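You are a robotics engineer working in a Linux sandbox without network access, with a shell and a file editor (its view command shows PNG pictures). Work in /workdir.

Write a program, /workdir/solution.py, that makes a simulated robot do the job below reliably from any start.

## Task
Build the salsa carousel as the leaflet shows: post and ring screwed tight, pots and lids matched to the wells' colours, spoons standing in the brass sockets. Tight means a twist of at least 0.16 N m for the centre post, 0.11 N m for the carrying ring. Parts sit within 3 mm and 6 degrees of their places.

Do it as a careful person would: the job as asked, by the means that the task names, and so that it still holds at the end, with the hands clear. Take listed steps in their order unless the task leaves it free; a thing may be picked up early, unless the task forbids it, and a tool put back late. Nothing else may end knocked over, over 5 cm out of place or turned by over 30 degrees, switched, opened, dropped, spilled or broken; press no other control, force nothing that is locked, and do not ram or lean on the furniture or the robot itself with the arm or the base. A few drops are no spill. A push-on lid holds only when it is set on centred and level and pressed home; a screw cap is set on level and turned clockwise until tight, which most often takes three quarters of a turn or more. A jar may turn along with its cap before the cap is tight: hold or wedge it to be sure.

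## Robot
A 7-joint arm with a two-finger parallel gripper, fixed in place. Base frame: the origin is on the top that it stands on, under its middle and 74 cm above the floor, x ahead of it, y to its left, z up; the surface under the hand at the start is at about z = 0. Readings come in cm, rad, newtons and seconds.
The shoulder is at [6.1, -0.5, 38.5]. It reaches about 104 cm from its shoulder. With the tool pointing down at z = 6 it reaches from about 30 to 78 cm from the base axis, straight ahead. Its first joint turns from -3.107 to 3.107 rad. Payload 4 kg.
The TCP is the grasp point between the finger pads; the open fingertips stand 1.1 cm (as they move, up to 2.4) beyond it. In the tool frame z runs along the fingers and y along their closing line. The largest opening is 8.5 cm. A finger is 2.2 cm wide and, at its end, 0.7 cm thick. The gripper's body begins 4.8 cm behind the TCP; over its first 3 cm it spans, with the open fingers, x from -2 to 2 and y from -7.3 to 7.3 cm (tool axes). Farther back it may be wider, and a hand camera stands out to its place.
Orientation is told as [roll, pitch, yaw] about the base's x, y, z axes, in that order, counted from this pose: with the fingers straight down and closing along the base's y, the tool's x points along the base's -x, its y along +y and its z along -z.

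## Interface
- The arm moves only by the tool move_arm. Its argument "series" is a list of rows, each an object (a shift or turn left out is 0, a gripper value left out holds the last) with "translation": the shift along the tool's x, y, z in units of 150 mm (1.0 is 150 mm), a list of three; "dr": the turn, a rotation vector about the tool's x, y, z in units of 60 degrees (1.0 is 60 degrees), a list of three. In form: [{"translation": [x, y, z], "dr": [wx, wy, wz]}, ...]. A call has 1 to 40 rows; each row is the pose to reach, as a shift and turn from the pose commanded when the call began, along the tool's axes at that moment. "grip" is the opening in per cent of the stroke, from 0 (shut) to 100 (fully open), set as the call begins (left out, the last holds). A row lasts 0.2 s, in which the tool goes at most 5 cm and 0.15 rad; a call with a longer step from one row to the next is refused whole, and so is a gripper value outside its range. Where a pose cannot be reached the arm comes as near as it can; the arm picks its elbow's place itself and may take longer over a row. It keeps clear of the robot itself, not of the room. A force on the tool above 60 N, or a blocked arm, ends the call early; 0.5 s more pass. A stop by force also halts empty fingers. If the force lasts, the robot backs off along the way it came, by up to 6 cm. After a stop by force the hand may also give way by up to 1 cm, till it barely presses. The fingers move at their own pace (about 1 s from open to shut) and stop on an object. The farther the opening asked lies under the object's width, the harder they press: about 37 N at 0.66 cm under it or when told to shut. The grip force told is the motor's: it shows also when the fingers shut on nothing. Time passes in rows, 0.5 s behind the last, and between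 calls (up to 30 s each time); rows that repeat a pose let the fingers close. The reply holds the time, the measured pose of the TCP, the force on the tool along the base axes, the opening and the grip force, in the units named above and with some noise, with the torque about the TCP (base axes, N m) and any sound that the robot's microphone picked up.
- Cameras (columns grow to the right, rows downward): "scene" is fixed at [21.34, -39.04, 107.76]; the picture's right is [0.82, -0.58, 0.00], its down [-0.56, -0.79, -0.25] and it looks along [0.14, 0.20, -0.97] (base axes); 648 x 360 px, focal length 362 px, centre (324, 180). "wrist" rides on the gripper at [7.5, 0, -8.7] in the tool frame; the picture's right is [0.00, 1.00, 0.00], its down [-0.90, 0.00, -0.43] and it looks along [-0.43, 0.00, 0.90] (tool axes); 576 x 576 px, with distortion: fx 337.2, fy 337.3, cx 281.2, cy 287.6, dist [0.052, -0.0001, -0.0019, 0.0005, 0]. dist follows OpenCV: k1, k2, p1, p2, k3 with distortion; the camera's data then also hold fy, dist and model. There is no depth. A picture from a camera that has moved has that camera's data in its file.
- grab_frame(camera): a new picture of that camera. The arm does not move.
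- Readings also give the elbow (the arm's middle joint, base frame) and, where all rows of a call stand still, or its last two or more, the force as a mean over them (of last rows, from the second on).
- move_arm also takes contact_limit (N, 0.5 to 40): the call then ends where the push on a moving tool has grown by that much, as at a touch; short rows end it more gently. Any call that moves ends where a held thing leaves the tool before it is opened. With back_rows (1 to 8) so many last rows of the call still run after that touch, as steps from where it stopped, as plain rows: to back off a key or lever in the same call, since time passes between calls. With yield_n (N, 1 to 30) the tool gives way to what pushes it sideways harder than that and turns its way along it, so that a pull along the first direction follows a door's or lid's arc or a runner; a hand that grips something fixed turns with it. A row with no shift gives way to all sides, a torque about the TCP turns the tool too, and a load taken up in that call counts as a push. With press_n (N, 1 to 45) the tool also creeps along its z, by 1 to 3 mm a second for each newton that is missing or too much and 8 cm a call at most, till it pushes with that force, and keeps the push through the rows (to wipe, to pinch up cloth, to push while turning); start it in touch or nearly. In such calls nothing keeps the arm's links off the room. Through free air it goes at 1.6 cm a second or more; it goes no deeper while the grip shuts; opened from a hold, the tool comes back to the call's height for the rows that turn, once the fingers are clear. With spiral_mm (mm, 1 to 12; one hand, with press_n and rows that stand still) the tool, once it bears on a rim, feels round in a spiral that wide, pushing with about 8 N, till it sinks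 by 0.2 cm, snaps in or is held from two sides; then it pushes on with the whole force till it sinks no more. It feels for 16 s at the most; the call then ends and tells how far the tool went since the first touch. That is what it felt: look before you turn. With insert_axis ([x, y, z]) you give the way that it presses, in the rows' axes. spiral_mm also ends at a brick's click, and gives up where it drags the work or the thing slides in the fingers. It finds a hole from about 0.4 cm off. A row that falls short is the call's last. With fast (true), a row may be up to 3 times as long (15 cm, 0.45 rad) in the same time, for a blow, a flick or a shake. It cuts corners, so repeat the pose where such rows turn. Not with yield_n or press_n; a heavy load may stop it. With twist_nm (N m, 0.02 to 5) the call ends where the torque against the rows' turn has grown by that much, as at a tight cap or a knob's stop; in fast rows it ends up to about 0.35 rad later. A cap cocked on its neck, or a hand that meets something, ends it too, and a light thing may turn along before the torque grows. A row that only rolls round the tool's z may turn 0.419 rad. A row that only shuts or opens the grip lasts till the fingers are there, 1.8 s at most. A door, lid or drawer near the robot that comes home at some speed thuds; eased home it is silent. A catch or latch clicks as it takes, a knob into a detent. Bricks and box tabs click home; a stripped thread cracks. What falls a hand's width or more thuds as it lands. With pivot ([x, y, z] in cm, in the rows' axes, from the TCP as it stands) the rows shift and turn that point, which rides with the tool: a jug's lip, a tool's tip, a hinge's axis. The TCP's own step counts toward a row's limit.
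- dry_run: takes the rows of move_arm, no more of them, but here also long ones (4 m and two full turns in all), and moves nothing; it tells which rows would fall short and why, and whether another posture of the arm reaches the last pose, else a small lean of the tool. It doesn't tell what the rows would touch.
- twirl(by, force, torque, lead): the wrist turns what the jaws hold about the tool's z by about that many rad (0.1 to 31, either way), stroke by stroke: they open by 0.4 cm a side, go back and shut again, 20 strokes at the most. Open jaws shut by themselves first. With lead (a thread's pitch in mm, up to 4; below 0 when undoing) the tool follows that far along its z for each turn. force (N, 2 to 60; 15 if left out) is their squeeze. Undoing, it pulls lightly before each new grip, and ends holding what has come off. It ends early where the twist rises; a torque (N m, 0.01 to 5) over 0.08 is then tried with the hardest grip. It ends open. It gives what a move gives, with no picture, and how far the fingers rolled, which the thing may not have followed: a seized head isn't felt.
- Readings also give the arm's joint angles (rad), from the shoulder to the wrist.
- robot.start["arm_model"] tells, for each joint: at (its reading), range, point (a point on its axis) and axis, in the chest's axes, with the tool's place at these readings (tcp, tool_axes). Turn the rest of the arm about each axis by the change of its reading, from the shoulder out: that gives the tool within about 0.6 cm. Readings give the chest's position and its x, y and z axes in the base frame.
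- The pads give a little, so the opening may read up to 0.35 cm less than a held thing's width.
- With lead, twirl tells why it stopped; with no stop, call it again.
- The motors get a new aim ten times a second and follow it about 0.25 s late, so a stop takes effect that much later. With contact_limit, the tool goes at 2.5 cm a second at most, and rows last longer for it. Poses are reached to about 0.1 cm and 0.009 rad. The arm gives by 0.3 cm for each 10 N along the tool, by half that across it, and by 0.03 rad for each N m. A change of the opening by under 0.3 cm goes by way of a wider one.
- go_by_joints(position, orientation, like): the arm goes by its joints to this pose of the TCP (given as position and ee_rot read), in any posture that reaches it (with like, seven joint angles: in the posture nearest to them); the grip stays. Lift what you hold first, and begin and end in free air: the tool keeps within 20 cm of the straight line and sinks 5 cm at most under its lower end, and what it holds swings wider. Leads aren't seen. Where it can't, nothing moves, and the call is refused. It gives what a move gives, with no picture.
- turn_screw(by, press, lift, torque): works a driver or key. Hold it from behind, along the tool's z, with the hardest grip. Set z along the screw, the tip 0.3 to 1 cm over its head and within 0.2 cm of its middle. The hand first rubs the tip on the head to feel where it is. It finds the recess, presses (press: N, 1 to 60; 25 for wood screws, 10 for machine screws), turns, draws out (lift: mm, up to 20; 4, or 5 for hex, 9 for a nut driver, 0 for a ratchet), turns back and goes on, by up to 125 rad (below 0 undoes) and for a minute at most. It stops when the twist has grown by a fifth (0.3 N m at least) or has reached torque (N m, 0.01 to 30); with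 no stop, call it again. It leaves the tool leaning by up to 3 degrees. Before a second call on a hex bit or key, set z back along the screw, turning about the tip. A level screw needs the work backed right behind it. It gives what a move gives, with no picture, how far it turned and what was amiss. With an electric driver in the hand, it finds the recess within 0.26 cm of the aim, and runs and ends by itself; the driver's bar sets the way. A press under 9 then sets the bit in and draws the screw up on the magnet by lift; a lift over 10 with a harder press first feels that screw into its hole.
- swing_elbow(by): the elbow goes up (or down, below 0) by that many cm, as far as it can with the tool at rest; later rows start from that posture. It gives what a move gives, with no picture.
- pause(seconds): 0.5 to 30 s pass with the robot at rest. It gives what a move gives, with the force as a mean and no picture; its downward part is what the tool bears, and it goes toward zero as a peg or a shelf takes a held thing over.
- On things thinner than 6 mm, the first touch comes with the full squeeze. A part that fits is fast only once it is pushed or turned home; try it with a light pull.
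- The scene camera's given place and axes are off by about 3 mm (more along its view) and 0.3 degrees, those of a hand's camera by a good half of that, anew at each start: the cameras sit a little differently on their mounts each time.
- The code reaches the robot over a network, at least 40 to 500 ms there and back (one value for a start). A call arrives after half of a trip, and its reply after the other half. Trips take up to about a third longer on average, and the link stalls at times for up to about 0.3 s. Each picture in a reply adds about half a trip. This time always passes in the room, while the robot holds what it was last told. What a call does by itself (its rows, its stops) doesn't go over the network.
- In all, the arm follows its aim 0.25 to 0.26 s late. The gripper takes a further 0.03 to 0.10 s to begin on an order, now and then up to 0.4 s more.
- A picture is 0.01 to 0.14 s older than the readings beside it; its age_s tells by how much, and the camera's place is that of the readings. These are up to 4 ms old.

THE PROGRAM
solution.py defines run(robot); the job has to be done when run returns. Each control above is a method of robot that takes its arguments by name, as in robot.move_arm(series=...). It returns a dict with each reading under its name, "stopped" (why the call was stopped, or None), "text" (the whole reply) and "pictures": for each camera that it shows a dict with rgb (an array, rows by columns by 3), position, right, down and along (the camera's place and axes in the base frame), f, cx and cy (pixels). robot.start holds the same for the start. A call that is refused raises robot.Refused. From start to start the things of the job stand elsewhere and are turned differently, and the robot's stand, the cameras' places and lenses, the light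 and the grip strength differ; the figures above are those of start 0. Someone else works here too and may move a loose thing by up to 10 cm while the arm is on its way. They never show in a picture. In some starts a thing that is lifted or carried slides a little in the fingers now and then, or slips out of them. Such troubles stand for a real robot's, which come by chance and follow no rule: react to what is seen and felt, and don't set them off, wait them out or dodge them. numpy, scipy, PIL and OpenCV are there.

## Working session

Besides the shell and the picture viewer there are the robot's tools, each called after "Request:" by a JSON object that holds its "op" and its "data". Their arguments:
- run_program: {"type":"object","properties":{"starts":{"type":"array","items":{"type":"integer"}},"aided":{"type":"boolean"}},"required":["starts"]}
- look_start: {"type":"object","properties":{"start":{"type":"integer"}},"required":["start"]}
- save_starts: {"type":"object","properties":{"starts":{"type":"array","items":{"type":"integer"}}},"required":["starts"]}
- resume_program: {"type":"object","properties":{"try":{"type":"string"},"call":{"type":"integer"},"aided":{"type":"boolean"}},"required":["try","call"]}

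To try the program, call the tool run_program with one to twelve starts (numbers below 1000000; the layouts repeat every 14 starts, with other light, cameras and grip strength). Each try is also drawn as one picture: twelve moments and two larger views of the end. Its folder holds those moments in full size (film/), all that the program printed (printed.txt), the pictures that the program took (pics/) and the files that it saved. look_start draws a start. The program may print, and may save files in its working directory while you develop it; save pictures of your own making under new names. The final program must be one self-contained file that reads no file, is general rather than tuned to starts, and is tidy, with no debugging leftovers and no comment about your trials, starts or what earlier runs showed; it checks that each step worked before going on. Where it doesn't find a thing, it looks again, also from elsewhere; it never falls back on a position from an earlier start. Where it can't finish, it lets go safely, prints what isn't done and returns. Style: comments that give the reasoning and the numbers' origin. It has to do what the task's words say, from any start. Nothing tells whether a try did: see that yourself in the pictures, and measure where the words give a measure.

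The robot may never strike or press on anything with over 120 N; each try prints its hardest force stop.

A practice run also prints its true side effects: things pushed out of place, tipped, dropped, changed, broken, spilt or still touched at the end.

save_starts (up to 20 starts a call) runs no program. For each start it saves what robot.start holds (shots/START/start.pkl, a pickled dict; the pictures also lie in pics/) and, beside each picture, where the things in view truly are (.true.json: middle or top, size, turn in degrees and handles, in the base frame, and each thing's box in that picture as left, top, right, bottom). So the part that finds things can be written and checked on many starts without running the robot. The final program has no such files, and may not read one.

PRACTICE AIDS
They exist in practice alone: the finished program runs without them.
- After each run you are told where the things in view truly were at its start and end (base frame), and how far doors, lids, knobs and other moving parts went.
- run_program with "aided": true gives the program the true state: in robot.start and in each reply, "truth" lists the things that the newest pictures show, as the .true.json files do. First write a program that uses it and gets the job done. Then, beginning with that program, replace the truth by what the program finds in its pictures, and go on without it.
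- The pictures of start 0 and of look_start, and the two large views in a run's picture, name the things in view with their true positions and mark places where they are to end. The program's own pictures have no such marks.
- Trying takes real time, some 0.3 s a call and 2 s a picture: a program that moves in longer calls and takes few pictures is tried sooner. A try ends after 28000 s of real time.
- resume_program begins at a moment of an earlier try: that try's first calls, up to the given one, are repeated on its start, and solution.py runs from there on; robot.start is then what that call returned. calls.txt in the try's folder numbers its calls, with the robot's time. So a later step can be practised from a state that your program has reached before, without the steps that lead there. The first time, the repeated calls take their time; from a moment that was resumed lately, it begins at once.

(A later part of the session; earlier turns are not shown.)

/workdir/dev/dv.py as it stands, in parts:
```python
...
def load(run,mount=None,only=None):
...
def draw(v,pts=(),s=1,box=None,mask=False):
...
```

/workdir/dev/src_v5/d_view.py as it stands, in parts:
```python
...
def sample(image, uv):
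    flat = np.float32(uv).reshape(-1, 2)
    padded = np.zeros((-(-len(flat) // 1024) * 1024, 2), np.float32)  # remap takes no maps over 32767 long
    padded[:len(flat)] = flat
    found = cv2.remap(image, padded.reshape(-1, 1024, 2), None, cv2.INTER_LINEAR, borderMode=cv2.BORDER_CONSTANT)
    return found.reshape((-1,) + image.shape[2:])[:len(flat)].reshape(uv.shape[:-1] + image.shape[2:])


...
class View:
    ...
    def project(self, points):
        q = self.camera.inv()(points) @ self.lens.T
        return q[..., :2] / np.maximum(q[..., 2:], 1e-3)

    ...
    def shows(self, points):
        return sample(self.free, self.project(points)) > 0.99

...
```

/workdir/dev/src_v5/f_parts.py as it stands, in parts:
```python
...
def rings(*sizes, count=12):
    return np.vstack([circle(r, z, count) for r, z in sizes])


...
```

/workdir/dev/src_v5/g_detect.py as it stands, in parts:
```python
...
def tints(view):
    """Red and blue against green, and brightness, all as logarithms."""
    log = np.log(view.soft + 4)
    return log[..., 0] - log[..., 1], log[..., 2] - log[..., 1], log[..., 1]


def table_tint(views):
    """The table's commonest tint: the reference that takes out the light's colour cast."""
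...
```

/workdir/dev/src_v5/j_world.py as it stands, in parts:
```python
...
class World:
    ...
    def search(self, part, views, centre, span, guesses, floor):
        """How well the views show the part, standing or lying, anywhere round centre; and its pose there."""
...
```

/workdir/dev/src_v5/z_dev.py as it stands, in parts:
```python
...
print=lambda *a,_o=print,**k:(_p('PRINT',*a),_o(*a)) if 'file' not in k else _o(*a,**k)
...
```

Request:
{"op": "run_program", "data": {"starts": [62,57,84,85,86,87,88,89,91,93,95,96], "aided": true}}

```text
start 62: the program ran to its end; ended at 961 s after 556 calls; force stops 0; side effects: none; picture: runs/032_start62/film.png
truly, at the start (base frame, cm): carousel foot middle [30.5, 23.6, 3.9], turned 3.0 degrees; bearing ring middle [19.6, 37.5, 0.5], turned 112.0 degrees; turntable middle [3.0, 28.2, 1.9], turned 0.0 degrees; salsa pot middle [55.2, 14.1, 2.6], turned 65.0 degrees; pot lid middle [68.3, 31.6, 1.7], turned 88.0 degrees; salsa spoon middle [48.3, 38.1, 6.0], turned 10.0 degrees; salsa pot middle [65.5, 20.5, 2.6], turned 74.0 degrees; pot lid middle [45.8, 22.1, 1.7], turned 93.0 degrees; salsa spoon middle [54.2, 39.1, 6.0], turned 10.0 degrees; salsa pot middle [33.5, 9.4, 2.6], turned 105.0 degrees; pot lid middle [55.4, 27.5, 1.7], turned 90.0 degrees; salsa spoon middle [60.1, 40.1, 6.0], turned 10.0 degrees; centre post middle [18.2, 26.9, 4.8], turned 85.0 degrees; carrying ring middle [39.3, 36.2, 2.7], turned -27.0 degrees; salsa carousel leaflet middle [39.6, 55.4, 13.3], turned -1.0 degrees; spoon block middle [54.2, 39.1, 1.5], turned 10.0 degrees
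truly, at the end (base frame, cm): turntable middle [30.5, 23.6, 4.7], turned -42.0 degrees; salsa pot middle [24.4, 24.9, 6.2], turned -142.0 degrees; pot lid middle [24.5, 24.9, 9.9], turned -15.0 degrees; salsa spoon middle [28.3, 30.6, 9.6], turned -162.0 degrees; salsa pot middle [32.5, 17.7, 6.2], turned -14.0 degrees; pot lid middle [32.5, 17.8, 9.9], turned -9.0 degrees; salsa spoon middle [25.6, 18.1, 9.6], turned -43.0 degrees; salsa pot middle [34.7, 28.3, 6.2], turned 47.0 degrees; pot lid middle [34.6, 28.3, 9.9], turned 108.0 degrees; salsa spoon middle [37.7, 22.1, 9.6], turned 78.0 degrees; centre post middle [30.5, 23.6, 11.3], turned 180.0 degrees; carrying ring middle [30.5, 23.6, 17.7], turned -22.0 degrees; salsa carousel leaflet middle [39.6, 55.4, 13.3], turned -1.0 degrees; spoon block middle [54.2, 39.1, 1.5], turned 9.0 degrees
The carousel is built.
calls 556 pics 91 real 759 cpu 36

start 57: the simulator could not run this start; take another

start 84: the program ran to its end; ended at 852 s after 551 calls; force stops 0; side effects: none; picture: runs/032_start84/film.png
truly, at the start (base frame, cm): carousel foot middle [36.0, -5.9, 3.9], turned -35.0 degrees; bearing ring middle [42.1, 13.7, 0.5], turned 63.0 degrees; turntable middle [24.0, 18.0, 1.9], turned -42.0 degrees; salsa pot middle [39.2, -31.3, 2.6], turned 49.0 degrees; pot lid middle [56.7, -33.5, 1.7], turned 63.0 degrees; salsa spoon middle [61.5, -8.2, 6.0], turned -19.0 degrees; salsa pot middle [49.7, -40.4, 2.6], turned 15.0 degrees; pot lid middle [51.9, -12.6, 1.7], turned 27.0 degrees; salsa spoon middle [67.1, -10.1, 6.0], turned -19.0 degrees; salsa pot middle [46.3, -21.2, 2.6], turned 41.0 degrees; pot lid middle [59.9, -18.5, 1.7], turned 50.0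 degrees; salsa spoon middle [72.8, -12.1, 6.0], turned -19.0 degrees; centre post middle [45.9, 6.9, 4.8], turned 49.0 degrees; carrying ring middle [52.4, 1.5, 2.7], turned -74.0 degrees
truly, at the end (base frame, cm): turntable middle [36.1, -5.9, 4.7], turned -120.0 degrees; salsa pot middle [36.0, 0.2, 6.2], turned -176.0 degrees; pot lid middle [36.0, 0.2, 9.9], turned -177.0 degrees; salsa spoon middle [36.2, -13.2, 9.6], turned -1.0 degrees; salsa pot middle [30.8, -9.0, 6.2], turned -43.0 degrees; pot lid middle [30.7, -9.0, 9.9], turned -63.0 degrees; salsa spoon middle [29.7, -2.2, 9.6], turned -120.0 degrees; salsa pot middle [41.4, -9.0, 6.2], turned 55.0 degrees; pot lid middle [41.4, -9.0, 9.9], turned 35.0 degrees; salsa spoon middle [42.4, -2.2, 9.6], turned 120.0 degrees; centre post middle [36.0, -5.9, 11.3], turned 59.0 degrees; carrying ring middle [36.0, -5.9, 17.7], turned -153.0 degrees; salsa carousel leaflet middle [55.4, 22.6, 13.3], turned -45.0 degrees; spoon block middle [67.1, -10.1, 1.5], turned -19.0 degrees
centre post: it has slid in the fingers
yellow pot: the yellow pot is not where it was
The carousel is built.
calls 551 pics 95 real 722 cpu 58

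start 85: the program ran to its end; ended at 67 s after 25 calls; force stops 0; side effects: none; picture: runs/032_start85/film.png
truly, at the start (base frame, cm): carousel foot middle [29.5, 24.9, 3.9], turned -1.0 degrees; bearing ring middle [20.2, 39.5, 0.5], turned 80.0 degrees; turntable middle [4.2, 32.6, 1.9], turned 6.0 degrees; salsa pot middle [55.7, 18.6, 2.6], turned 74.0 degrees; pot lid middle [64.8, 29.2, 1.7], turned 92.0 degrees; salsa spoon middle [45.1, 36.8, 6.0], turned 3.0 degrees; salsa pot middle [66.1, 15.9, 2.6], turned 88.0 degrees; pot lid middle [44.6, 29.1, 1.7], turned 98.0 degrees; salsa spoon middle [51.1, 37.1, 6.0], turned 3.0 degrees; salsa pot middle [44.6, 19.0, 2.6], turned 53.0 degrees; pot lid middle [56.3, 28.4, 1.7], turned 80.0 degrees; salsa spoon middle [57.1, 37.4, 6.0], turned 3.0 degrees; centre post middle [30.1, 41.4, 4.8], turned 66.0 degrees; carrying ring middle [38.1, 42.3, 2.7], turned 5.0 degrees; spoon block middle [51.1, 37.1, 1.5], turned 3.0 degrees; salsa carousel leaflet middle [32.5, 55.6, 13.3], turned 2.0 degrees
truly, at the end (base frame, cm): carousel foot middle [29.5, 24.9, 3.9], turned -1.0 degrees; bearing ring middle [20.2, 39.5, 0.5], turned 80.0 degrees; turntable middle [4.2, 32.6, 1.9], turned 6.0 degrees; salsa pot middle [55.7, 18.6, 2.6], turned 74.0 degrees; pot lid middle [64.8, 29.2, 1.7], turned 92.0 degrees; salsa spoon middle [45.1, 36.8, 6.0], turned 3.0 degrees; salsa pot middle [66.1, 15.9, 2.6], turned 88.0 degrees; pot lid middle [44.6, 29.1, 1.7], turned 98.0 degrees; salsa spoon middle [51.1, 37.1, 6.0], turned 3.0 degrees; salsa pot middle [44.6, 19.0, 2.6], turned 53.0 degrees; pot lid middle [56.3, 28.4, 1.7], turned 80.0 degrees; salsa spoon middle [57.1, 37.4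, 6.0], turned 3.0 degrees; centre post middle [30.1, 41.4, 4.8], turned 66.0 degrees; carrying ring middle [38.1, 42.3, 2.7], turned 5.0 degrees
the leaflet or the foot is not to be seen
Not done: bearing ring, turntable, centre post, carrying ring, yellow pot, red pot, green pot, yellow lid, red lid, green lid, spoon 1, spoon 2, spoon 3
calls 25 pics 10 real 94 cpu 33

start 86: the program ran to its end; ended at 845 s after 527 calls; force stops 0; side effects: none; picture: runs/032_start86/film.png
truly, at the start (base frame, cm): carousel foot middle [31.6, 23.9, 3.9], turned -6.0 degrees; turntable middle [4.3, 30.2, 1.9], turned -8.0 degrees; salsa pot middle [49.9, 9.3, 2.6], turned 93.0 degrees; pot lid middle [68.7, 28.6, 1.7], turned 118.0 degrees; salsa spoon middle [47.7, 37.8, 6.0], turned 8.0 degrees; salsa pot middle [61.5, 10.4, 2.6], turned 69.0 degrees; pot lid middle [45.9, 28.0, 1.7], turned 93.0 degrees; salsa spoon middle [53.6, 38.6, 6.0], turned 8.0 degrees; salsa pot middle [35.1, 7.3, 2.6], turned 117.0 degrees; pot lid middle [46.3, 19.3, 1.7], turned 81.0 degrees; salsa spoon middle [59.6, 39.5, 6.0], turned 8.0 degrees; centre post middle [28.6, 39.4, 4.8], turned 117.0 degrees; carrying ring middle [40.9, 39.9, 2.7], turned 1.0 degrees; spoon block middle [53.6, 38.6, 1.5], turned 8.0 degrees
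truly, at the end (base frame, cm): turntable middle [31.6, 24.0, 4.7], turned -45.0 degrees; salsa pot middle [25.7, 25.5, 6.2], turned -118.0 degrees; pot lid middle [25.7, 25.6, 9.9], turned 14.0 degrees; salsa spoon middle [29.7, 31.1, 9.6], turned -164.0 degrees; salsa pot middle [33.3, 18.1, 6.2], turned -22.0 degrees; pot lid middle [33.3, 18.2, 9.9], turned 3.0 degrees; salsa spoon middle [26.4, 18.8, 9.6], turned -45.0 degrees; salsa pot middle [35.9, 28.4, 6.2], turned 148.0 degrees; pot lid middle [35.9, 28.4, 9.9], turned 97.0 degrees; salsa spoon middle [38.7, 22.1, 9.6], turned 75.0 degrees; centre post middle [31.6, 24.0, 11.3], turned -145.0 degrees; carrying ring middle [31.6, 24.0, 17.7], turned -23.0 degrees; salsa carousel leaflet middle [34.6, 55.5, 13.3], turned 1.0 degrees; spoon block middle [53.6, 38.6, 1.5], turned 8.0 degrees
The carousel is built.
calls 527 pics 83 real 693 cpu 29

start 87: the program ran to its end; ended at 979 s after 578 calls; force stops 0; side effects: none; picture: runs/032_start87/film.png
truly, at the start (base frame, cm): carousel foot middle [29.0, 24.2, 3.9], turned 4.0 degrees; bearing ring middle [19.2, 38.4, 0.5], turned 101.0 degrees; turntable middle [4.2, 31.5, 1.9], turned -6.0 degrees; salsa pot middle [54.2, 16.3, 2.6], turned 125.0 degrees; pot lid middle [63.9, 23.4, 1.7], turned 65.0 degrees; salsa spoon middle [47.1, 38.9, 6.0], turned -4.0 degrees; salsa pot middle [64.5, 13.6, 2.6], turned 109.0 degrees; pot lid middle [46.1, 29.5, 1.7], turned 81.0 degrees; salsa spoon middle [53.1, 38.5, 6.0], turned -4.0 degrees; salsa pot middle [42.3, 18.4, 2.6], turned 95.0 degrees; pot lid middle [54.5, 29.5, 1.7], turned 90.0 degrees; salsa spoon middle [59.0, 38.1, 6.0], turned -4.0 degrees; centre post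 middle [30.1, 39.4, 4.8], turned 77.0 degrees; carrying ring middle [39.4, 39.1, 2.7], turned 25.0 degrees; salsa carousel leaflet middle [32.6, 55.0, 13.3], turned 0.0 degrees; spoon block middle [53.1, 38.5, 1.5], turned -4.0 degrees
truly, at the end (base frame, cm): turntable middle [29.0, 24.3, 4.7], turned -149.0 degrees; salsa pot middle [32.1, 29.7, 6.2], turned 172.0 degrees; pot lid middle [32.1, 29.7, 9.9], turned 111.0 degrees; salsa spoon middle [36.4, 24.4, 9.6], turned 88.0 degrees; salsa pot middle [22.9, 24.2, 6.2], turned -84.0 degrees; pot lid middle [22.8, 24.3, 9.9], turned -127.0 degrees; salsa spoon middle [25.2, 30.6, 9.6], turned -147.0 degrees; salsa pot middle [32.2, 19.0, 6.2], turned 36.0 degrees; pot lid middle [32.2, 19.1, 9.9], turned 16.0 degrees; salsa spoon middle [25.5, 17.8, 9.6], turned -29.0 degrees; centre post middle [29.0, 24.2, 11.3], turned -172.0 degrees; carrying ring middle [29.0, 24.2, 17.7], turned 156.0 degrees; salsa carousel leaflet middle [32.6, 55.0, 13.3], turned 0.0 degrees; spoon block middle [53.0, 38.5, 1.5], turned -3.0 degrees
The carousel is built.
calls 578 pics 79 real 777 cpu 28

start 88: the program ran to its end; ended at 938 s after 543 calls; force stops 0; side effects: none; picture: runs/032_start88/film.png
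truly, at the start (base frame, cm): carousel foot middle [30.2, 26.6, 3.9], turned 17.0 degrees; bearing ring middle [19.1, 41.1, 0.5], turned 83.0 degrees; turntable middle [4.9, 27.8, 1.9], turned 2.0 degrees; salsa pot middle [55.5, 18.3, 2.6], turned 61.0 degrees; pot lid middle [65.5, 35.0, 1.7], turned 70.0 degrees; salsa spoon middle [45.8, 38.1, 6.0], turned 8.0 degrees; salsa pot middle [65.4, 21.0, 2.6], turned 95.0 degrees; pot lid middle [46.0, 27.9, 1.7], turned 83.0 degrees; salsa spoon middle [51.8, 39.0, 6.0], turned 8.0 degrees; salsa pot middle [45.6, 19.2, 2.6], turned 76.0 degrees; pot lid middle [54.3, 30.7, 1.7], turned 87.0 degrees; salsa spoon middle [57.7, 39.9, 6.0], turned 8.0 degrees; centre post middle [29.6, 41.6, 4.8], turned 97.0 degrees; carrying ring middle [37.0, 40.7, 2.7], turned -7.0 degrees; salsa carousel leaflet middle [28.8, 56.3, 13.3], turned 2.0 degrees; spoon block middle [51.8, 39.0, 1.5], turned 8.0 degrees
truly, at the end (base frame, cm): turntable middle [30.2, 26.6, 4.7], turned -47.0 degrees; salsa pot middle [24.3, 28.5, 6.2], turned -150.0 degrees; pot lid middle [24.4, 28.4, 9.9], turned -57.0 degrees; salsa spoon middle [28.6, 33.8, 9.6], turned -166.0 degrees; salsa pot middle [31.6, 20.6, 6.2], turned 4.0 degrees; pot lid middle [31.7, 20.7, 9.9], turned -28.0 degrees; salsa spoon middle [24.8, 21.6, 9.6], turned -46.0 degrees; salsa pot middle [34.8, 30.8, 6.2], turned 105.0 degrees; pot lid middle [34.8, 30.9, 9.9], turned 115.0 degrees; salsa spoon middle [37.3, 24.5, 9.6], turned 74.0 degrees; centre post middle [30.2, 26.6, 11.3], turned -159.0 degrees; carrying ring middle [30.2, 26.6, 17.7], turned -22.0 degrees; salsa carousel leaflet middle [28.8, 56.3, 13.3], turned 2.0 degrees; spoon block middle [51.7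, 39.0, 1.5], turned 8.0 degrees
The carousel is built.
calls 543 pics 75 real 748 cpu 28

start 89: the program ran to its end; ended at 1006 s after 623 calls; force stops 0; side effects: none; picture: runs/032_start89/film.png
truly, at the start (base frame, cm): carousel foot middle [29.0, 24.6, 3.9], turned 3.0 degrees; bearing ring middle [19.5, 41.3, 0.5], turned 85.0 degrees; turntable middle [4.2, 29.6, 1.9], turned 7.0 degrees; salsa pot middle [50.8, 6.9, 2.6], turned 99.0 degrees; pot lid middle [68.9, 29.4, 1.7], turned 79.0 degrees; salsa spoon middle [52.2, 38.0, 6.0], turned 17.0 degrees; salsa pot middle [54.4, 20.5, 2.6], turned 104.0 degrees; pot lid middle [42.6, 23.2, 1.7], turned 88.0 degrees; salsa spoon middle [58.0, 39.7, 6.0], turned 17.0 degrees; salsa pot middle [36.7, 10.0, 2.6], turned 80.0 degrees; pot lid middle [52.1, 29.6, 1.7], turned 109.0 degrees; salsa spoon middle [63.7, 41.4, 6.0], turned 17.0 degrees; centre post middle [26.2, 38.2, 4.8], turned 59.0 degrees; carrying ring middle [45.8, 37.8, 2.7], turned -21.0 degrees; salsa carousel leaflet middle [23.7, 55.7, 13.3], turned 0.0 degrees; spoon block middle [58.0, 39.7, 1.5], turned 17.0 degrees
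truly, at the end (base frame, cm): turntable middle [22.2, 23.8, 4.7], turned -16.0 degrees; salsa pot middle [16.1, 22.3, 6.2], turned 176.0 degrees; pot lid middle [16.2, 22.3, 9.9], turned -42.0 degrees; salsa spoon middle [17.0, 29.2, 9.6], turned -136.0 degrees; salsa pot middle [26.5, 19.3, 6.2], turned 58.0 degrees; pot lid middle [26.4, 19.2, 9.9], turned 26.0 degrees; salsa spoon middle [20.1, 16.7, 9.6], turned -17.0 degrees; salsa pot middle [23.9, 29.8, 6.2], turned 139.0 degrees; pot lid middle [24.0, 29.7, 9.9], turned -148.0 degrees; salsa spoon middle [29.4, 25.5, 9.6], turned 103.0 degrees; centre post middle [22.1, 23.8, 11.3], turned 172.0 degrees; carrying ring middle [22.1, 23.8, 17.7], turned -8.0 degrees; salsa carousel leaflet middle [23.7, 55.7, 13.3], turned 0.0 degrees
bearing ring: the foot is not where it was
red pot: it does not go into its seat
The carousel is built.
calls 623 pics 94 real 807 cpu 41

start 91: the program ran to its end; ended at 897 s after 546 calls; force stops 0; side effects: none; picture: runs/032_start91/film.png
truly, at the start (base frame, cm): carousel foot middle [28.5, 25.0, 3.9], turned -5.0 degrees; bearing ring middle [21.6, 39.8, 0.5], turned 94.0 degrees; turntable middle [2.9, 31.4, 1.9], turned 20.0 degrees; salsa pot middle [52.6, 13.3, 2.6], turned 86.0 degrees; pot lid middle [67.1, 34.4, 1.7], turned 100.0 degrees; salsa spoon middle [45.7, 40.4, 6.0], turned 2.0 degrees; salsa pot middle [63.3, 17.9, 2.6], turned 121.0 degrees; pot lid middle [45.4, 29.6, 1.7], turned 85.0 degrees; salsa spoon middle [51.7, 40.6, 6.0], turned 2.0 degrees; salsa pot middle [44.4, 14.7, 2.6], turned 105.0 degrees; pot lid middle [57.8, 32.3, 1.7], turned 89.0 degrees; salsa spoon middle [57.7, 40.9, 6.0], turned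 2.0 degrees; centre post middle [29.3, 41.4, 4.8], turned 98.0 degrees; carrying ring middle [38.9, 39.7, 2.7], turned -2.0 degrees; salsa carousel leaflet middle [37.2, 55.3, 13.3], turned 0.0 degrees; taco shell middle [-17.0, 39.5, 3.1], turned 0.0 degrees
truly, at the end (base frame, cm): turntable middle [28.5, 25.0, 4.7], turned -31.0 degrees; salsa pot middle [22.4, 25.2, 6.2], turned -119.0 degrees; pot lid middle [22.4, 25.1, 9.9], turned -18.0 degrees; salsa spoon middle [25.0, 31.5, 9.6], turned -151.0 degrees; salsa pot middle [31.6, 19.6, 6.2], turned 45.0 degrees; pot lid middle [31.5, 19.5, 9.9], turned 9.0 degrees; salsa spoon middle [24.7, 18.7, 9.6], turned -31.0 degrees; salsa pot middle [31.8, 30.2, 6.2], turned 139.0 degrees; pot lid middle [31.7, 30.2, 9.9], turned 113.0 degrees; salsa spoon middle [35.8, 24.8, 9.6], turned 89.0 degrees; centre post middle [28.5, 25.0, 11.3], turned -134.0 degrees; carrying ring middle [28.5, 25.0, 17.7], turned -24.0 degrees; salsa carousel leaflet middle [37.2, 55.3, 13.3], turned 0.0 degrees; spoon block middle [51.7, 40.9, 1.5], turned 3.0 degrees
bearing ring: it slipped out of the fingers
bearing ring: the bearing ring is not where it was
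The carousel is built.
calls 546 pics 92 real 730 cpu 36

start 93: the program ran to its end; ended at 830 s after 532 calls; force stops 0; side effects: none; picture: runs/032_start93/film.png
truly, at the start (base frame, cm): carousel foot middle [29.5, 24.7, 3.9], turned -6.0 degrees; bearing ring middle [21.5, 38.8, 0.5], turned 99.0 degrees; turntable middle [4.9, 33.0, 1.9], turned 5.0 degrees; salsa pot middle [53.1, 21.4, 2.6], turned 82.0 degrees; pot lid middle [66.9, 27.9, 1.7], turned 62.0 degrees; salsa spoon middle [50.8, 39.0, 6.0], turned 6.0 degrees; salsa pot middle [62.8, 11.5, 2.6], turned 123.0 degrees; pot lid middle [44.8, 22.3, 1.7], turned 99.0 degrees; salsa spoon middle [56.8, 39.6, 6.0], turned 6.0 degrees; salsa pot middle [34.2, 8.5, 2.6], turned 78.0 degrees; pot lid middle [49.1, 31.0, 1.7], turned 84.0 degrees; salsa spoon middle [62.8, 40.2, 6.0], turned 6.0 degrees; centre post middle [33.6, 42.9, 4.8], turned 99.0 degrees; carrying ring middle [42.1, 39.1, 2.7], turned -35.0 degrees; spoon block middle [56.8, 39.6, 1.5], turned 6.0 degrees
truly, at the end (base frame, cm): turntable middle [29.6, 24.8, 4.7], turned -45.0 degrees; salsa pot middle [23.6, 26.4, 6.2], turned -143.0 degrees; pot lid middle [23.6, 26.3, 9.9], turned 122.0 degrees; salsa spoon middle [27.6, 31.9, 9.6], turned -164.0 degrees; salsa pot middle [31.3, 18.8, 6.2], turned 33.0 degrees; pot lid middle [31.3, 18.9, 9.9], turned -6.0 degrees; salsa spoon middle [24.4, 19.5, 9.6], turned -45.0 degrees; salsa pot middle [33.9, 29.2, 6.2], turned 109.0 degrees; pot lid middle [33.9, 29.3, 9.9], turned 99.0 degrees; salsa spoon middle [36.7, 22.9, 9.6], turned 75.0 degrees; centre post middle [29.6, 24.8, 11.3], turned -117.0 degrees; carrying ring middle [29.6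, 24.8, 17.7], turned -25.0 degrees; salsa carousel leaflet middle [32.6, 56.0, 13.3], turned -1.0 degrees; spoon block middle [56.7, 39.7, 1.5], turned 5.0 degrees
The carousel is built.
calls 532 pics 70 real 719 cpu 30

start 95: the program ran to its end; ended at 1067 s after 695 calls; force stops 0; side effects: none; picture: runs/032_start95/film.png
truly, at the start (base frame, cm): carousel foot middle [29.2, 25.2, 3.9], turned 20.0 degrees; bearing ring middle [20.0, 41.5, 0.5], turned 90.0 degrees; turntable middle [4.1, 33.2, 1.9], turned 6.0 degrees; salsa pot middle [54.9, 15.5, 2.6], turned 70.0 degrees; pot lid middle [68.4, 31.4, 1.7], turned 87.0 degrees; salsa spoon middle [52.8, 38.8, 6.0], turned 9.0 degrees; salsa pot middle [63.6, 17.0, 2.6], turned 95.0 degrees; pot lid middle [45.7, 29.4, 1.7], turned 89.0 degrees; salsa spoon middle [58.7, 39.8, 6.0], turned 9.0 degrees; salsa pot middle [45.2, 19.5, 2.6], turned 92.0 degrees; pot lid middle [58.4, 31.4, 1.7], turned 103.0 degrees; salsa spoon middle [64.7, 40.8, 6.0], turned 9.0 degrees; centre post middle [29.9, 40.2, 4.8], turned 56.0 degrees; carrying ring middle [43.7, 37.8, 2.7], turned 15.0 degrees; spoon block middle [58.7, 39.8, 1.5], turned 9.0 degrees
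truly, at the end (base frame, cm): turntable middle [29.1, 25.2, 4.7], turned -45.0 degrees; salsa pot middle [23.1, 26.8, 6.2], turned -140.0 degrees; pot lid middle [23.2, 26.7, 9.9], turned -18.0 degrees; salsa spoon middle [27.2, 32.4, 9.6], turned -163.0 degrees; salsa pot middle [30.8, 19.3, 6.2], turned 5.0 degrees; pot lid middle [30.7, 19.3, 9.9], turned -1.0 degrees; salsa spoon middle [23.9, 20.0, 9.6], turned -45.0 degrees; salsa pot middle [33.4, 29.6, 6.2], turned 107.0 degrees; pot lid middle [33.4, 29.6, 9.9], turned -166.0 degrees; salsa spoon middle [36.3, 23.3, 9.6], turned 75.0 degrees; centre post middle [29.2, 25.3, 11.3], turned 167.0 degrees; carrying ring middle [29.2, 25.3, 17.7], turned -24.0 degrees; salsa carousel leaflet middle [29.0, 55.6, 13.3], turned -1.0 degrees
spoon 3: it does not go into its seat
The carousel is built.
calls 695 pics 102 real 938 cpu 105

start 96: the simulator could not run this start; take another
```

```bash
cd /workdir; cat runs/032_start85/log.txt | grep -v '  c ' | cut -c1-200; python dev/stats.py 032_ 2>&1 | cut -c1-400; grep OFFAIM runs/032_*/log.txt | cut -c10-; cat dev/dv.py; ls runs/032_start85 runs/032_start85/pics | head -30
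```

```text
SURVEY 
  find leaflet False      
  find foot False      
  find leaflet False      
  find foot False      
  find leaflet False      
  find foot False      
  find leaflet False      
  find foot False      
  find leaflet False      
  find foot False      
  find leaflet False      
  find foot False      
PRINT the leaflet or the foot is not to be seen
STAND_CLEAR 
PRINT Not done: bearing ring, turntable, centre post, carrying ring, yellow pot, red pot, green pot, yellow lid, red lid, green lid, spoon 1, spoon 2, spoon 3
PRINT calls 25 pics 10 real 94 cpu 33
032_start57 ['0.23(3)', '0.16(5)'] 13:BIG | 70:unseated bearing ring 0.89 1.18 | 626:spoon 2: it does not go into its seat | 728:slid spoon 2 | 731:spoon 2: it slipped out of the fingers | 758:BIG | 762:BIG | 770:slid spoon 2
032_start62 ['0.23(6)', '0.15(4)'] 66:unseated bearing ring 0.73 1.28 | 239:spiral SET_IN carrying ring | 330:unseated carrying ring 0.72 1.48 | 470:unseated yellow lid 0.81 1.49 | 514:unseated red lid 0.79 1.49 | 557:unseated green lid 0.78 1.41 | 716:unseated spoon 3 0.83 1.02
032_start84 ['0.23(6)', '0.16(6)'] 12:BIG | 13:BIG | 68:unseated bearing ring 0.74 1.51 | 131:slid centre post | 132:centre post: it has slid in the fingers | 382:unseated carrying ring 0.80 1.28 | 404:yellow pot: the yellow pot is not where it was | 580:unseated red lid 0.81 1.01 | 726:unseated spoon 3 0.89 1.12
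032_start85 [] 37:the leaflet or the foot is not to be seen | 41:Not done: bearing ring, turntable, centre post, carrying ring, yellow pot, red pot, green pot, yellow lid, red lid, green lid, spoon 1, spoon 2, spoon 3
032_start86 ['0.23(5)', '0.16(5)'] 13:BIG | 14:BIG | 71:unseated bearing ring 0.88 1.22 | 385:slid red pot | 493:unseated red lid 0.87 1.32 | 535:unseated green lid 0.80 1.23 | 596:unseated spoon 1 0.91 1.13
032_start87 ['0.21(12)', '0.16(5)'] 13:BIG | 61:spiral SET_IN bearing ring | 69:unseated bearing ring 0.82 1.35 | 364:unseated carrying ring 0.69 1.21 | 504:unseated yellow lid 0.82 1.43
032_start88 ['0.21(12)', '0.16(5)'] 68:unseated bearing ring 0.83 1.52 | 621:unseated spoon 1 0.86 1.41
032_start89 ['0.22(7)', '0.17(4)'] 13:BIG | 57:bearing ring: the foot is not where it was | 119:spiral SET_IN bearing ring | 121:spiral SET_IN bearing ring | 129:unseated bearing ring 0.80 1.64 | 469:red pot: it does not go into its seat | 710:BIG | 719:BIG | 756:reach
032_start91 ['0.24(6)', '0.17(5)'] 57:bearing ring: it slipped out of the fingers | 86:bearing ring: the bearing ring is not where it was | 134:unseated bearing ring 0.84 1.58 | 204:spiral SET_IN centre post | 446:slid red pot | 558:unseated red lid 0.78 1.15 | 602:unseated green lid 0.88 1.28
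032_start93 ['0.24(5)', '0.18(6)'] 70:unseated bearing ring 0.78 1.63 | 141:spiral SET_IN centre post
032_start95 ['0.27(8)', '0.19(6)'] 64:spiral SET_IN bearing ring | 72:unseated bearing ring 0.81 1.60 | 249:spiral SET_IN carrying ring | 541:unseated green lid 0.87 1.15 | 609:unseated spoon 1 0.88 1.07 | 720:slid spoon 3 | 720:BIG | 751:spoon 3: it does not go into its seat | 811:BIG | 836:BIG | 840:BIG | 848:BIG
032_start96 ['0.26(6)', '0.15(5)'] 228:spiral SET_IN carrying ring | 480:unseated red lid 0.85 1.59 | 522:unseated green lid 0.75 1.66 | 559:slid spoon 1 | 559:BIG | 563:slid spoon 1 | 568:slid spoon 1 | 568:BIG | 573:slid spoon 1 | 577:slid spoon 1 | 577:BIG | 579:spoon 1: it does not go into its seat | 583:BIG | 588:BIG | 606:reach | 609:BIG | 614:spoon 1: the spoon 1 is not where it was | 653:s
bearing ring   seated sup min 0.73 p10 0.76  misfit max 1.64 p90 1.60 | held min 0.83 p10 0.84 | conf min 0.71 p10 0.76
turntable      seated sup min 0.83 p10 0.86  misfit max 0.17 p90 0.13 | held min 0.65 p10 0.83 | conf min 0.71 p10 0.83
centre post    seated sup min 0.83 p10 0.86  misfit max 0.81 p90 0.74 | held min 0.45 p10 0.59 | conf min 0.61 p10 0.67
carrying ring  seated sup min 0.61 p10 0.67  misfit max 1.48 p90 1.12 | held min 0.71 p10 0.72 | conf min 0.64 p10 0.69
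pot            seated sup min 0.75 p10 0.80  misfit max 0.63 p90 0.54 | held min 0.37 p10 0.70 | conf min 0.63 p10 0.73
lid            seated sup min 0.74 p10 0.78  misfit max 1.66 p90 1.26 | held min 0.83 p10 0.89 | conf min 0.79 p10 0.87
spoon          seated sup min 0.65 p10 0.74  misfit max 1.41 p90 0.85 | held min 0.50 p10 0.61 | conf min 0.53 p10 0.77
start57/log.txt:OFFAIM spoon 1 [0.01,0.19,0.0] True calls 3
start57/log.txt:OFFAIM spoon 2 [-0.23,0.15,0.0] False calls 25
start57/log.txt:OFFAIM spoon 3 [0.02,0.24,0.0] True calls 2
start62/log.txt:OFFAIM spoon 1 [0.05,-0.15,0.0] True calls 3
start62/log.txt:OFFAIM spoon 2 [0.09,-0.25,0.0] True calls 7
start62/log.txt:OFFAIM spoon 3 [-0.25,-0.14,0.0] False calls 26
start84/log.txt:OFFAIM spoon 1 [0.19,-0.17,0.0] True calls 8
start84/log.txt:OFFAIM spoon 2 [0.15,0.05,0.0] True calls 2
start84/log.txt:OFFAIM spoon 3 [0.17,0.02,0.0] True calls 2
start86/log.txt:OFFAIM spoon 1 [0.22,-0.1,0.0] True calls 15
start86/log.txt:OFFAIM spoon 2 [0.16,-0.25,0.0] True calls 9
start86/log.txt:OFFAIM spoon 3 [-0.13,-0.21,0.0] True calls 7
start87/log.txt:OFFAIM spoon 1 [0.07,0.24,0.0] True calls 19
start87/log.txt:OFFAIM spoon 2 [-0.18,0.01,0.0] True calls 2
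start87/log.txt:OFFAIM spoon 3 [0.21,-0.07,0.0] False calls 23
start88/log.txt:OFFAIM spoon 1 [0.06,-0.27,0.0] False calls 24
start88/log.txt:OFFAIM spoon 2 [-0.21,0.08,0.0] True calls 2
start88/log.txt:OFFAIM spoon 3 [-0.1,-0.17,0.0] True calls 2
start89/log.txt:OFFAIM spoon 1 [0.01,-0.23,0.0] True calls 3
start89/log.txt:OFFAIM spoon 2 [0.05,-0.21,0.0] False calls 25
start89/log.txt:OFFAIM spoon 3 [-0.09,0.27,0.0] True calls 22
start91/log.txt:OFFAIM spoon 1 [-0.06,0.18,0.0] True calls 3
start91/log.txt:OFFAIM spoon 2 [-0.19,-0.06,0.0] True calls 3
start91/log.txt:OFFAIM spoon 3 [-0.16,-0.21,0.0] True calls 7
start93/log.txt:OFFAIM spoon 1 [-0.14,0.23,0.0] True calls 21
start93/log.txt:OFFAIM spoon 2 [0.17,-0.24,0.0] True calls 10
start93/log.txt:OFFAIM spoon 3 [-0.22,0.15,0.0] True calls 27
start95/log.txt:OFFAIM spoon 1 [-0.14,0.23,0.0] True calls 21
start95/log.txt:OFFAIM spoon 2 [0.17,-0.24,0.0] True calls 11
start95/log.txt:OFFAIM spoon 3 [-0.22,0.15,0.0] False calls 25
start96/log.txt:OFFAIM spoon 1 [0.08,-0.27,0.0] True calls 3
import sys,pickle,glob,os
def load_src(*names):
    code=''.join(open(f).read() for f in sorted(glob.glob('/workdir/src/[a-y]_*.py')) if not names or os.path.basename(f)[0] in names)
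    g={}; exec(compile(code,'src','exec'),g); return g
globals().update(load_src())
from geo import tile
def tool_of(o): return Pose(o['position'],Rotation.from_euler('xyz',o['ee_rot']).as_matrix()@TOOL_DOWN)
def load(run,mount=None,only=None):
    mount=np.zeros(6) if mount is None else mount; V={}
    for n,p,o in pickle.load(open(f'/workdir/runs/{run}/views.pkl','rb')):
        if only and not only(n): continue
        if p['rgb'].ndim<3: p['rgb']=cv2.imdecode(p['rgb'],1)
        if p['rgb'].shape[0]!=576: continue
        if 'position' not in o:
            cam=Pose(p['position'],np.array([p['right'],p['down'],p['along']]).T); t=cam*Pose((7.5,0,-8.7),np.array([[0,1,0],[-0.9026,0,-0.4305],[-0.4305,0,0.9026]]).T).inv()
            o=dict(o,position=t.p,ee_rot=Rotation.from_matrix(t.R@TOOL_DOWN).as_euler('xyz'),gripper_width=8.5)
        v=View(p,tool_of(o),o['gripper_width'],o.get('mount',mount)); v.truth=o.get('truth'); v.o=o; v.name=n; V[n]=v
    return V
def draw(v,pts=(),s=1,box=None,mask=False):
    im=np.uint8(v.soft[:,:,::-1].clip(0,255)).copy()
    if mask: im[v.free<0.5]=im[v.free<0.5]//2+np.uint8([90,0,0])
    x0,y0,x1,y1=box or (0,0,576,576)
    im=cv2.resize(im[y0:y1,x0:x1],None,fx=s,fy=s,interpolation=cv2.INTER_CUBIC)
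    for uv,c in pts:
        for u in uv: cv2.circle(im,(int((u[0]-x0+0.5)*s*16-8),int((u[1]-y0+0.5)*s*16-8)),14,c,-1,cv2.LINE_AA,4)
    im=np.ascontiguousarray(im[::-1,::-1]); cv2.putText(im,getattr(v,'name',''),(4,14),0,0.5,(0,255,255),1); return im
runs/032_start85:
calls.txt
film
film.png
log.txt
pics
printed.txt
solution.py
views.pkl

runs/032_start85/pics:
000_scene.json
000_scene.png
000_wrist.json
000_wrist.png
006_wrist.json
006_wrist.png
009_wrist.json
009_wrist.png
011_wrist.json
011_wrist.png
013_wrist.json
013_wrist.png
016_wrist.json
016_wrist.png
019_wrist.json
019_wrist.png
022_wrist.json
022_wrist.png
025_wrist.json
```

```bash
cd /workdir/dev; cat > /tmp/a.py <<'E'
from dv import *
V=list(load('032_start85').values())
t=table_tint(V[:4]); print('tint',t)
for v in V[:4]:
    m=np.dstack(tints(v)[:2]); near=rings(*[(r,0) for r in range(28,48)],count=300)
    s=sample(m,v.project(near[v.shows(near)])); print(v.name,len(s),np.median(s,0))
ims=[draw(v) for v in V[:6]]
cv2.imwrite('z.png',cv2.resize(np.vstack([np.hstack(ims[:3]),np.hstack(ims[3:6])]),None,fx=0.75,fy=0.75))
E
PYTHONPATH=. OMP_NUM_THREADS=1 python /tmp/a.py; head -20 ../runs/032_start85/log.txt | cut -c1-150
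```

```text
SURVEY 
  c 1 move_ 3  [39.29,31.67,36.05] [0.0,0.0,0.0] F [-0.9,0.0,-0.1] T 0.0 w 8.51 j [-0.2,0.1,1.2,2.3] t 1.2  
  c 2 move_ 1 {'grip': 100.0} [39.29,31.68,36.06] [0.0,0.0,0.0] F [-0.1,-0.4,-0.1] T -0.03 w 8.51 j [-0.2,0.1,1.2,2.3] t 2.1  
  c 3 move_ 21  [46.85,-16.33,35.12] [0.16,0.06,-2.32] F [0.4,-0.5,-0.8] T -0.01 w 8.51 j [0.5,-0.2,1.0,1.4] t 6.9  
  c 4 move_ 21  [7.9,-41.96,33.93] [-0.01,0.34,1.61] F [0.1,-0.2,0.1] T -0.01 w 8.51 j [1.2,-0.4,0.7,0.4] t 11.7  
  c 5 look
  c 6 move_ 6  [-8.6,-39.4,34.03] [-0.0,0.36,1.21] F [0.1,0.7,0.3] T 0.02 w 8.51 j [1.3,-0.5,0.7,0.5] t 13.8  
  c 7 look
  c 8 move_ 6  [-22.74,-30.55,34.02] [-0.0,0.35,0.81] F [-0.1,0.4,0.7] T 0.0 w 8.51 j [1.4,-0.5,0.7,0.6] t 15.8  
  c 9 look
  c 10 move_ 5  [-32.33,-16.91,34.17] [0.0,0.35,0.42] F [-0.9,-0.4,0.5] T -0.02 w 8.51 j [1.4,-0.6,0.8,0.6] t 17.7  
  c 11 look
  find leaflet False      
  find foot False      
  c 12 move_ 20  [24.07,-37.89,33.85] [0.0,0.35,2.02] F [0.8,0.1,-0.2] T 0.01 w 8.51 j [1.1,-0.3,0.7,0.4] t 24.9  
  c 13 look
  find leaflet False      
  find foot False      
  c 14 move_ 6  [37.41,-27.9,33.87] [0.0,0.35,2.42] F [0.0,-0.7,-0.6] T 0.02 w 8.51 j [1.0,-0.3,0.7,0.3] t 30.8  
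  c 15 lookTraceback (most recent call last):
  File "/tmp/a.py", line 1, in <module>
    from dv import *
  File "/workdir/dev/dv.py", line 5, in <module>
    globals().update(load_src())
                     ~~~~~~~~^^
  File "/workdir/dev/dv.py", line 4, in load_src
    g={}; exec(compile(code,'src','exec'),g); return g
          ~~~~^^^^^^^^^^^^^^^^^^^^^^^^^^^^^^
  File "src", line 7, in <module>
ModuleNotFoundError: No module named 'cv2'
```

View /workdir/dev/z.png

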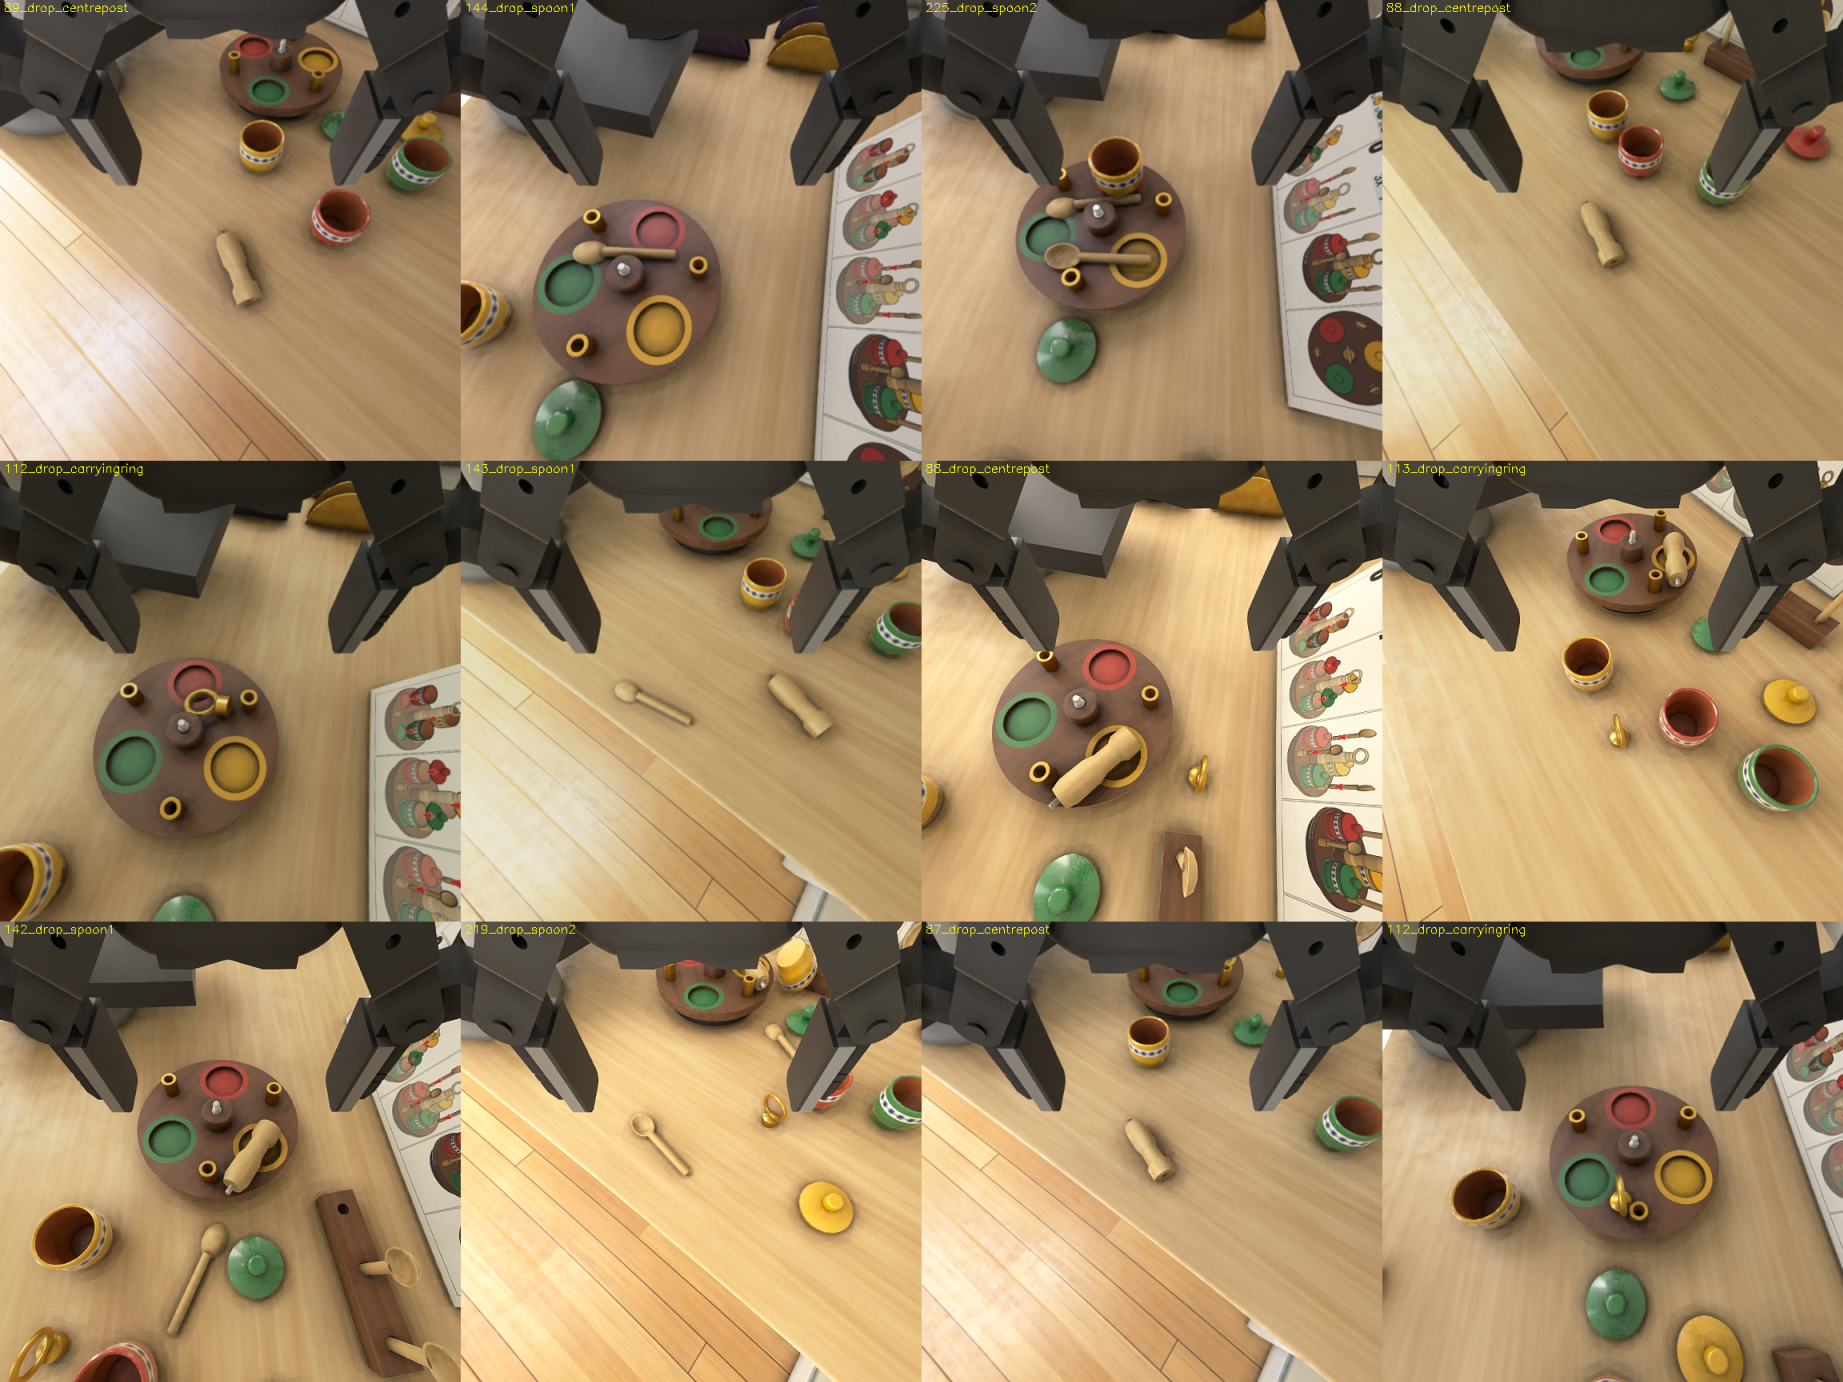

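```bash
cd /workdir; echo $PYTHONPATH; cat runs/032_start85/pics/000_scene.json; echo; cat runs/032_start86/pics/000_scene.json; cat > /tmp/a.py <<'E'
import glob,json,numpy as np,re,pickle
R=[]
for f in glob.glob('/workdir/shots/*/start.pkl'):
    s=int(f.split('/')[-2]); o=pickle.load(open(f,'rb')); c=o['pictures']['scene']; R.append((s,c['position'],c['along'],o['position']))
for f in glob.glob('/workdir/runs/*/pics/000_scene.json'):
    s=int(re.search(r'start(\d+)',f)[1]); c=json.load(open(f)); w=json.load(open(f.replace('scene','wrist'))); R.append((s,c['position'],c['along'],w['position']))
R={r[0]:r for r in R}
import collections
G=collections.defaultdict(list)
for s,p,a,h in sorted(R.values()):
    p,a=np.array(p),np.array(a); q=p-a*p[2]/a[2]
    G[s%14].append('%d:%.2f'%(s,np.arctan2(q[1],q[0]-6)))
for k in sorted(G): print(k,' '.join(G[k]))
for s in (85,99,113,127,141,86,100): 
    if s in R: print(R[s])
E
python /tmp/a.py
```

```text
{"position": [5.0, 50.0, 56.3], "right": [-0.9992, 0.041, 0.0], "down": [0.0299, 0.7288, -0.684], "along": [-0.028, -0.6835, -0.7295], "f": 193.0, "cx": 324.0, "cy": 180.0, "age_s": 0.104}
{"position": [75.47, -17.39, 138.2], "right": [0.6739, 0.7388, 0.0], "down": [0.6905, -0.6298, -0.3559], "along": [-0.263, 0.2398, -0.9345], "f": 494.5, "cx": 324.0, "cy": 180.0, "age_s": 0.066}0 0:-0.48 84:-0.39 112:-0.58 126:-0.42 140:-0.43 154:-0.49 168:-0.24 182:-0.35 196:-0.25 210:-0.25 224:-0.54
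1 1:0.47 57:0.61 85:-2.43 113:0.49 127:0.50 141:0.59 155:0.64 169:0.47 183:0.84 197:0.61 211:0.49 225:0.73
2 2:0.52 86:0.53 100:0.51 114:0.55 128:0.36 142:0.61 156:0.60 170:0.44 184:0.50 198:0.82 212:0.54 226:0.42
3 3:0.58 87:0.48 101:0.82 115:0.53 129:0.49 143:0.60 157:0.57 171:0.52 185:0.65 199:0.47 213:0.86 227:0.44
4 4:0.62 88:0.66 102:0.58 116:0.67 130:0.58 144:0.56 158:0.86 172:0.64 186:0.99 200:0.67 214:0.59 228:0.67
5 5:0.86 61:0.61 89:0.51 103:0.85 117:0.58 131:0.51 145:0.56 159:0.41 173:0.57 187:0.54 201:0.49 215:0.53 229:0.83
6 6:0.76 62:0.53 104:0.59 118:0.57 132:0.53 146:0.84 160:0.60 174:0.54 188:0.70 202:0.43 216:0.60 230:0.44
7 7:0.57 91:0.62 105:0.59 119:0.55 133:0.55 147:0.60 161:0.61 175:0.60 189:0.62 203:0.56 217:0.54 231:0.63
8 8:0.46 106:0.57 120:0.56 134:0.66 148:0.65 162:0.56 176:0.61 190:0.63 204:0.80 218:0.58 232:0.54
9 9:0.35 93:0.78 107:0.61 121:0.48 135:0.36 149:0.48 163:0.58 177:0.48 191:0.52 205:0.60 219:0.63 233:0.51
10 10:0.40 108:0.84 122:0.63 136:0.55 150:0.67 164:0.65 178:0.58 192:0.92 206:0.57 220:0.56 234:0.67
11 11:0.84 95:0.90 109:0.85 123:0.78 137:0.70 151:0.56 165:0.61 179:0.58 193:0.58 207:0.59 221:0.84 235:0.57
12 12:0.47 96:0.43 110:0.74 124:0.73 138:0.40 152:0.65 166:0.40 180:0.71 194:0.43 208:0.41 222:0.81 236:0.45
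13 13:0.62 111:0.82 125:0.66 139:0.55 153:0.66 167:0.65 181:0.69 195:0.67 209:0.64 223:0.57 237:0.62
(85, [5.0, 50.0, 56.3], [-0.028, -0.6835, -0.7295], [31.76, 31.67, 38.32])
(113, array([ 30.06,   0.56, 109.82]), array([ 0.1499,  0.1874, -0.9708]), [22.55, 39.15, 32.56])
(127, array([ 47.75,  -6.66, 106.56]), array([-0.057 ,  0.2363, -0.97  ]), [29.49, 44.41, 31.85])
(141, array([ 11.89,  -2.45, 107.06]), array([ 0.2818,  0.2449, -0.9277]), [44.31, 9.24, 36.31])
(86, [75.47, -17.39, 138.2], [-0.263, 0.2398, -0.9345], [39.38, 18.83, 42.5])
(100, array([ 35.81, -20.08, 105.44]), array([ 0.0341,  0.3448, -0.938 ]), [18.42, 51.12, 29.48])
```

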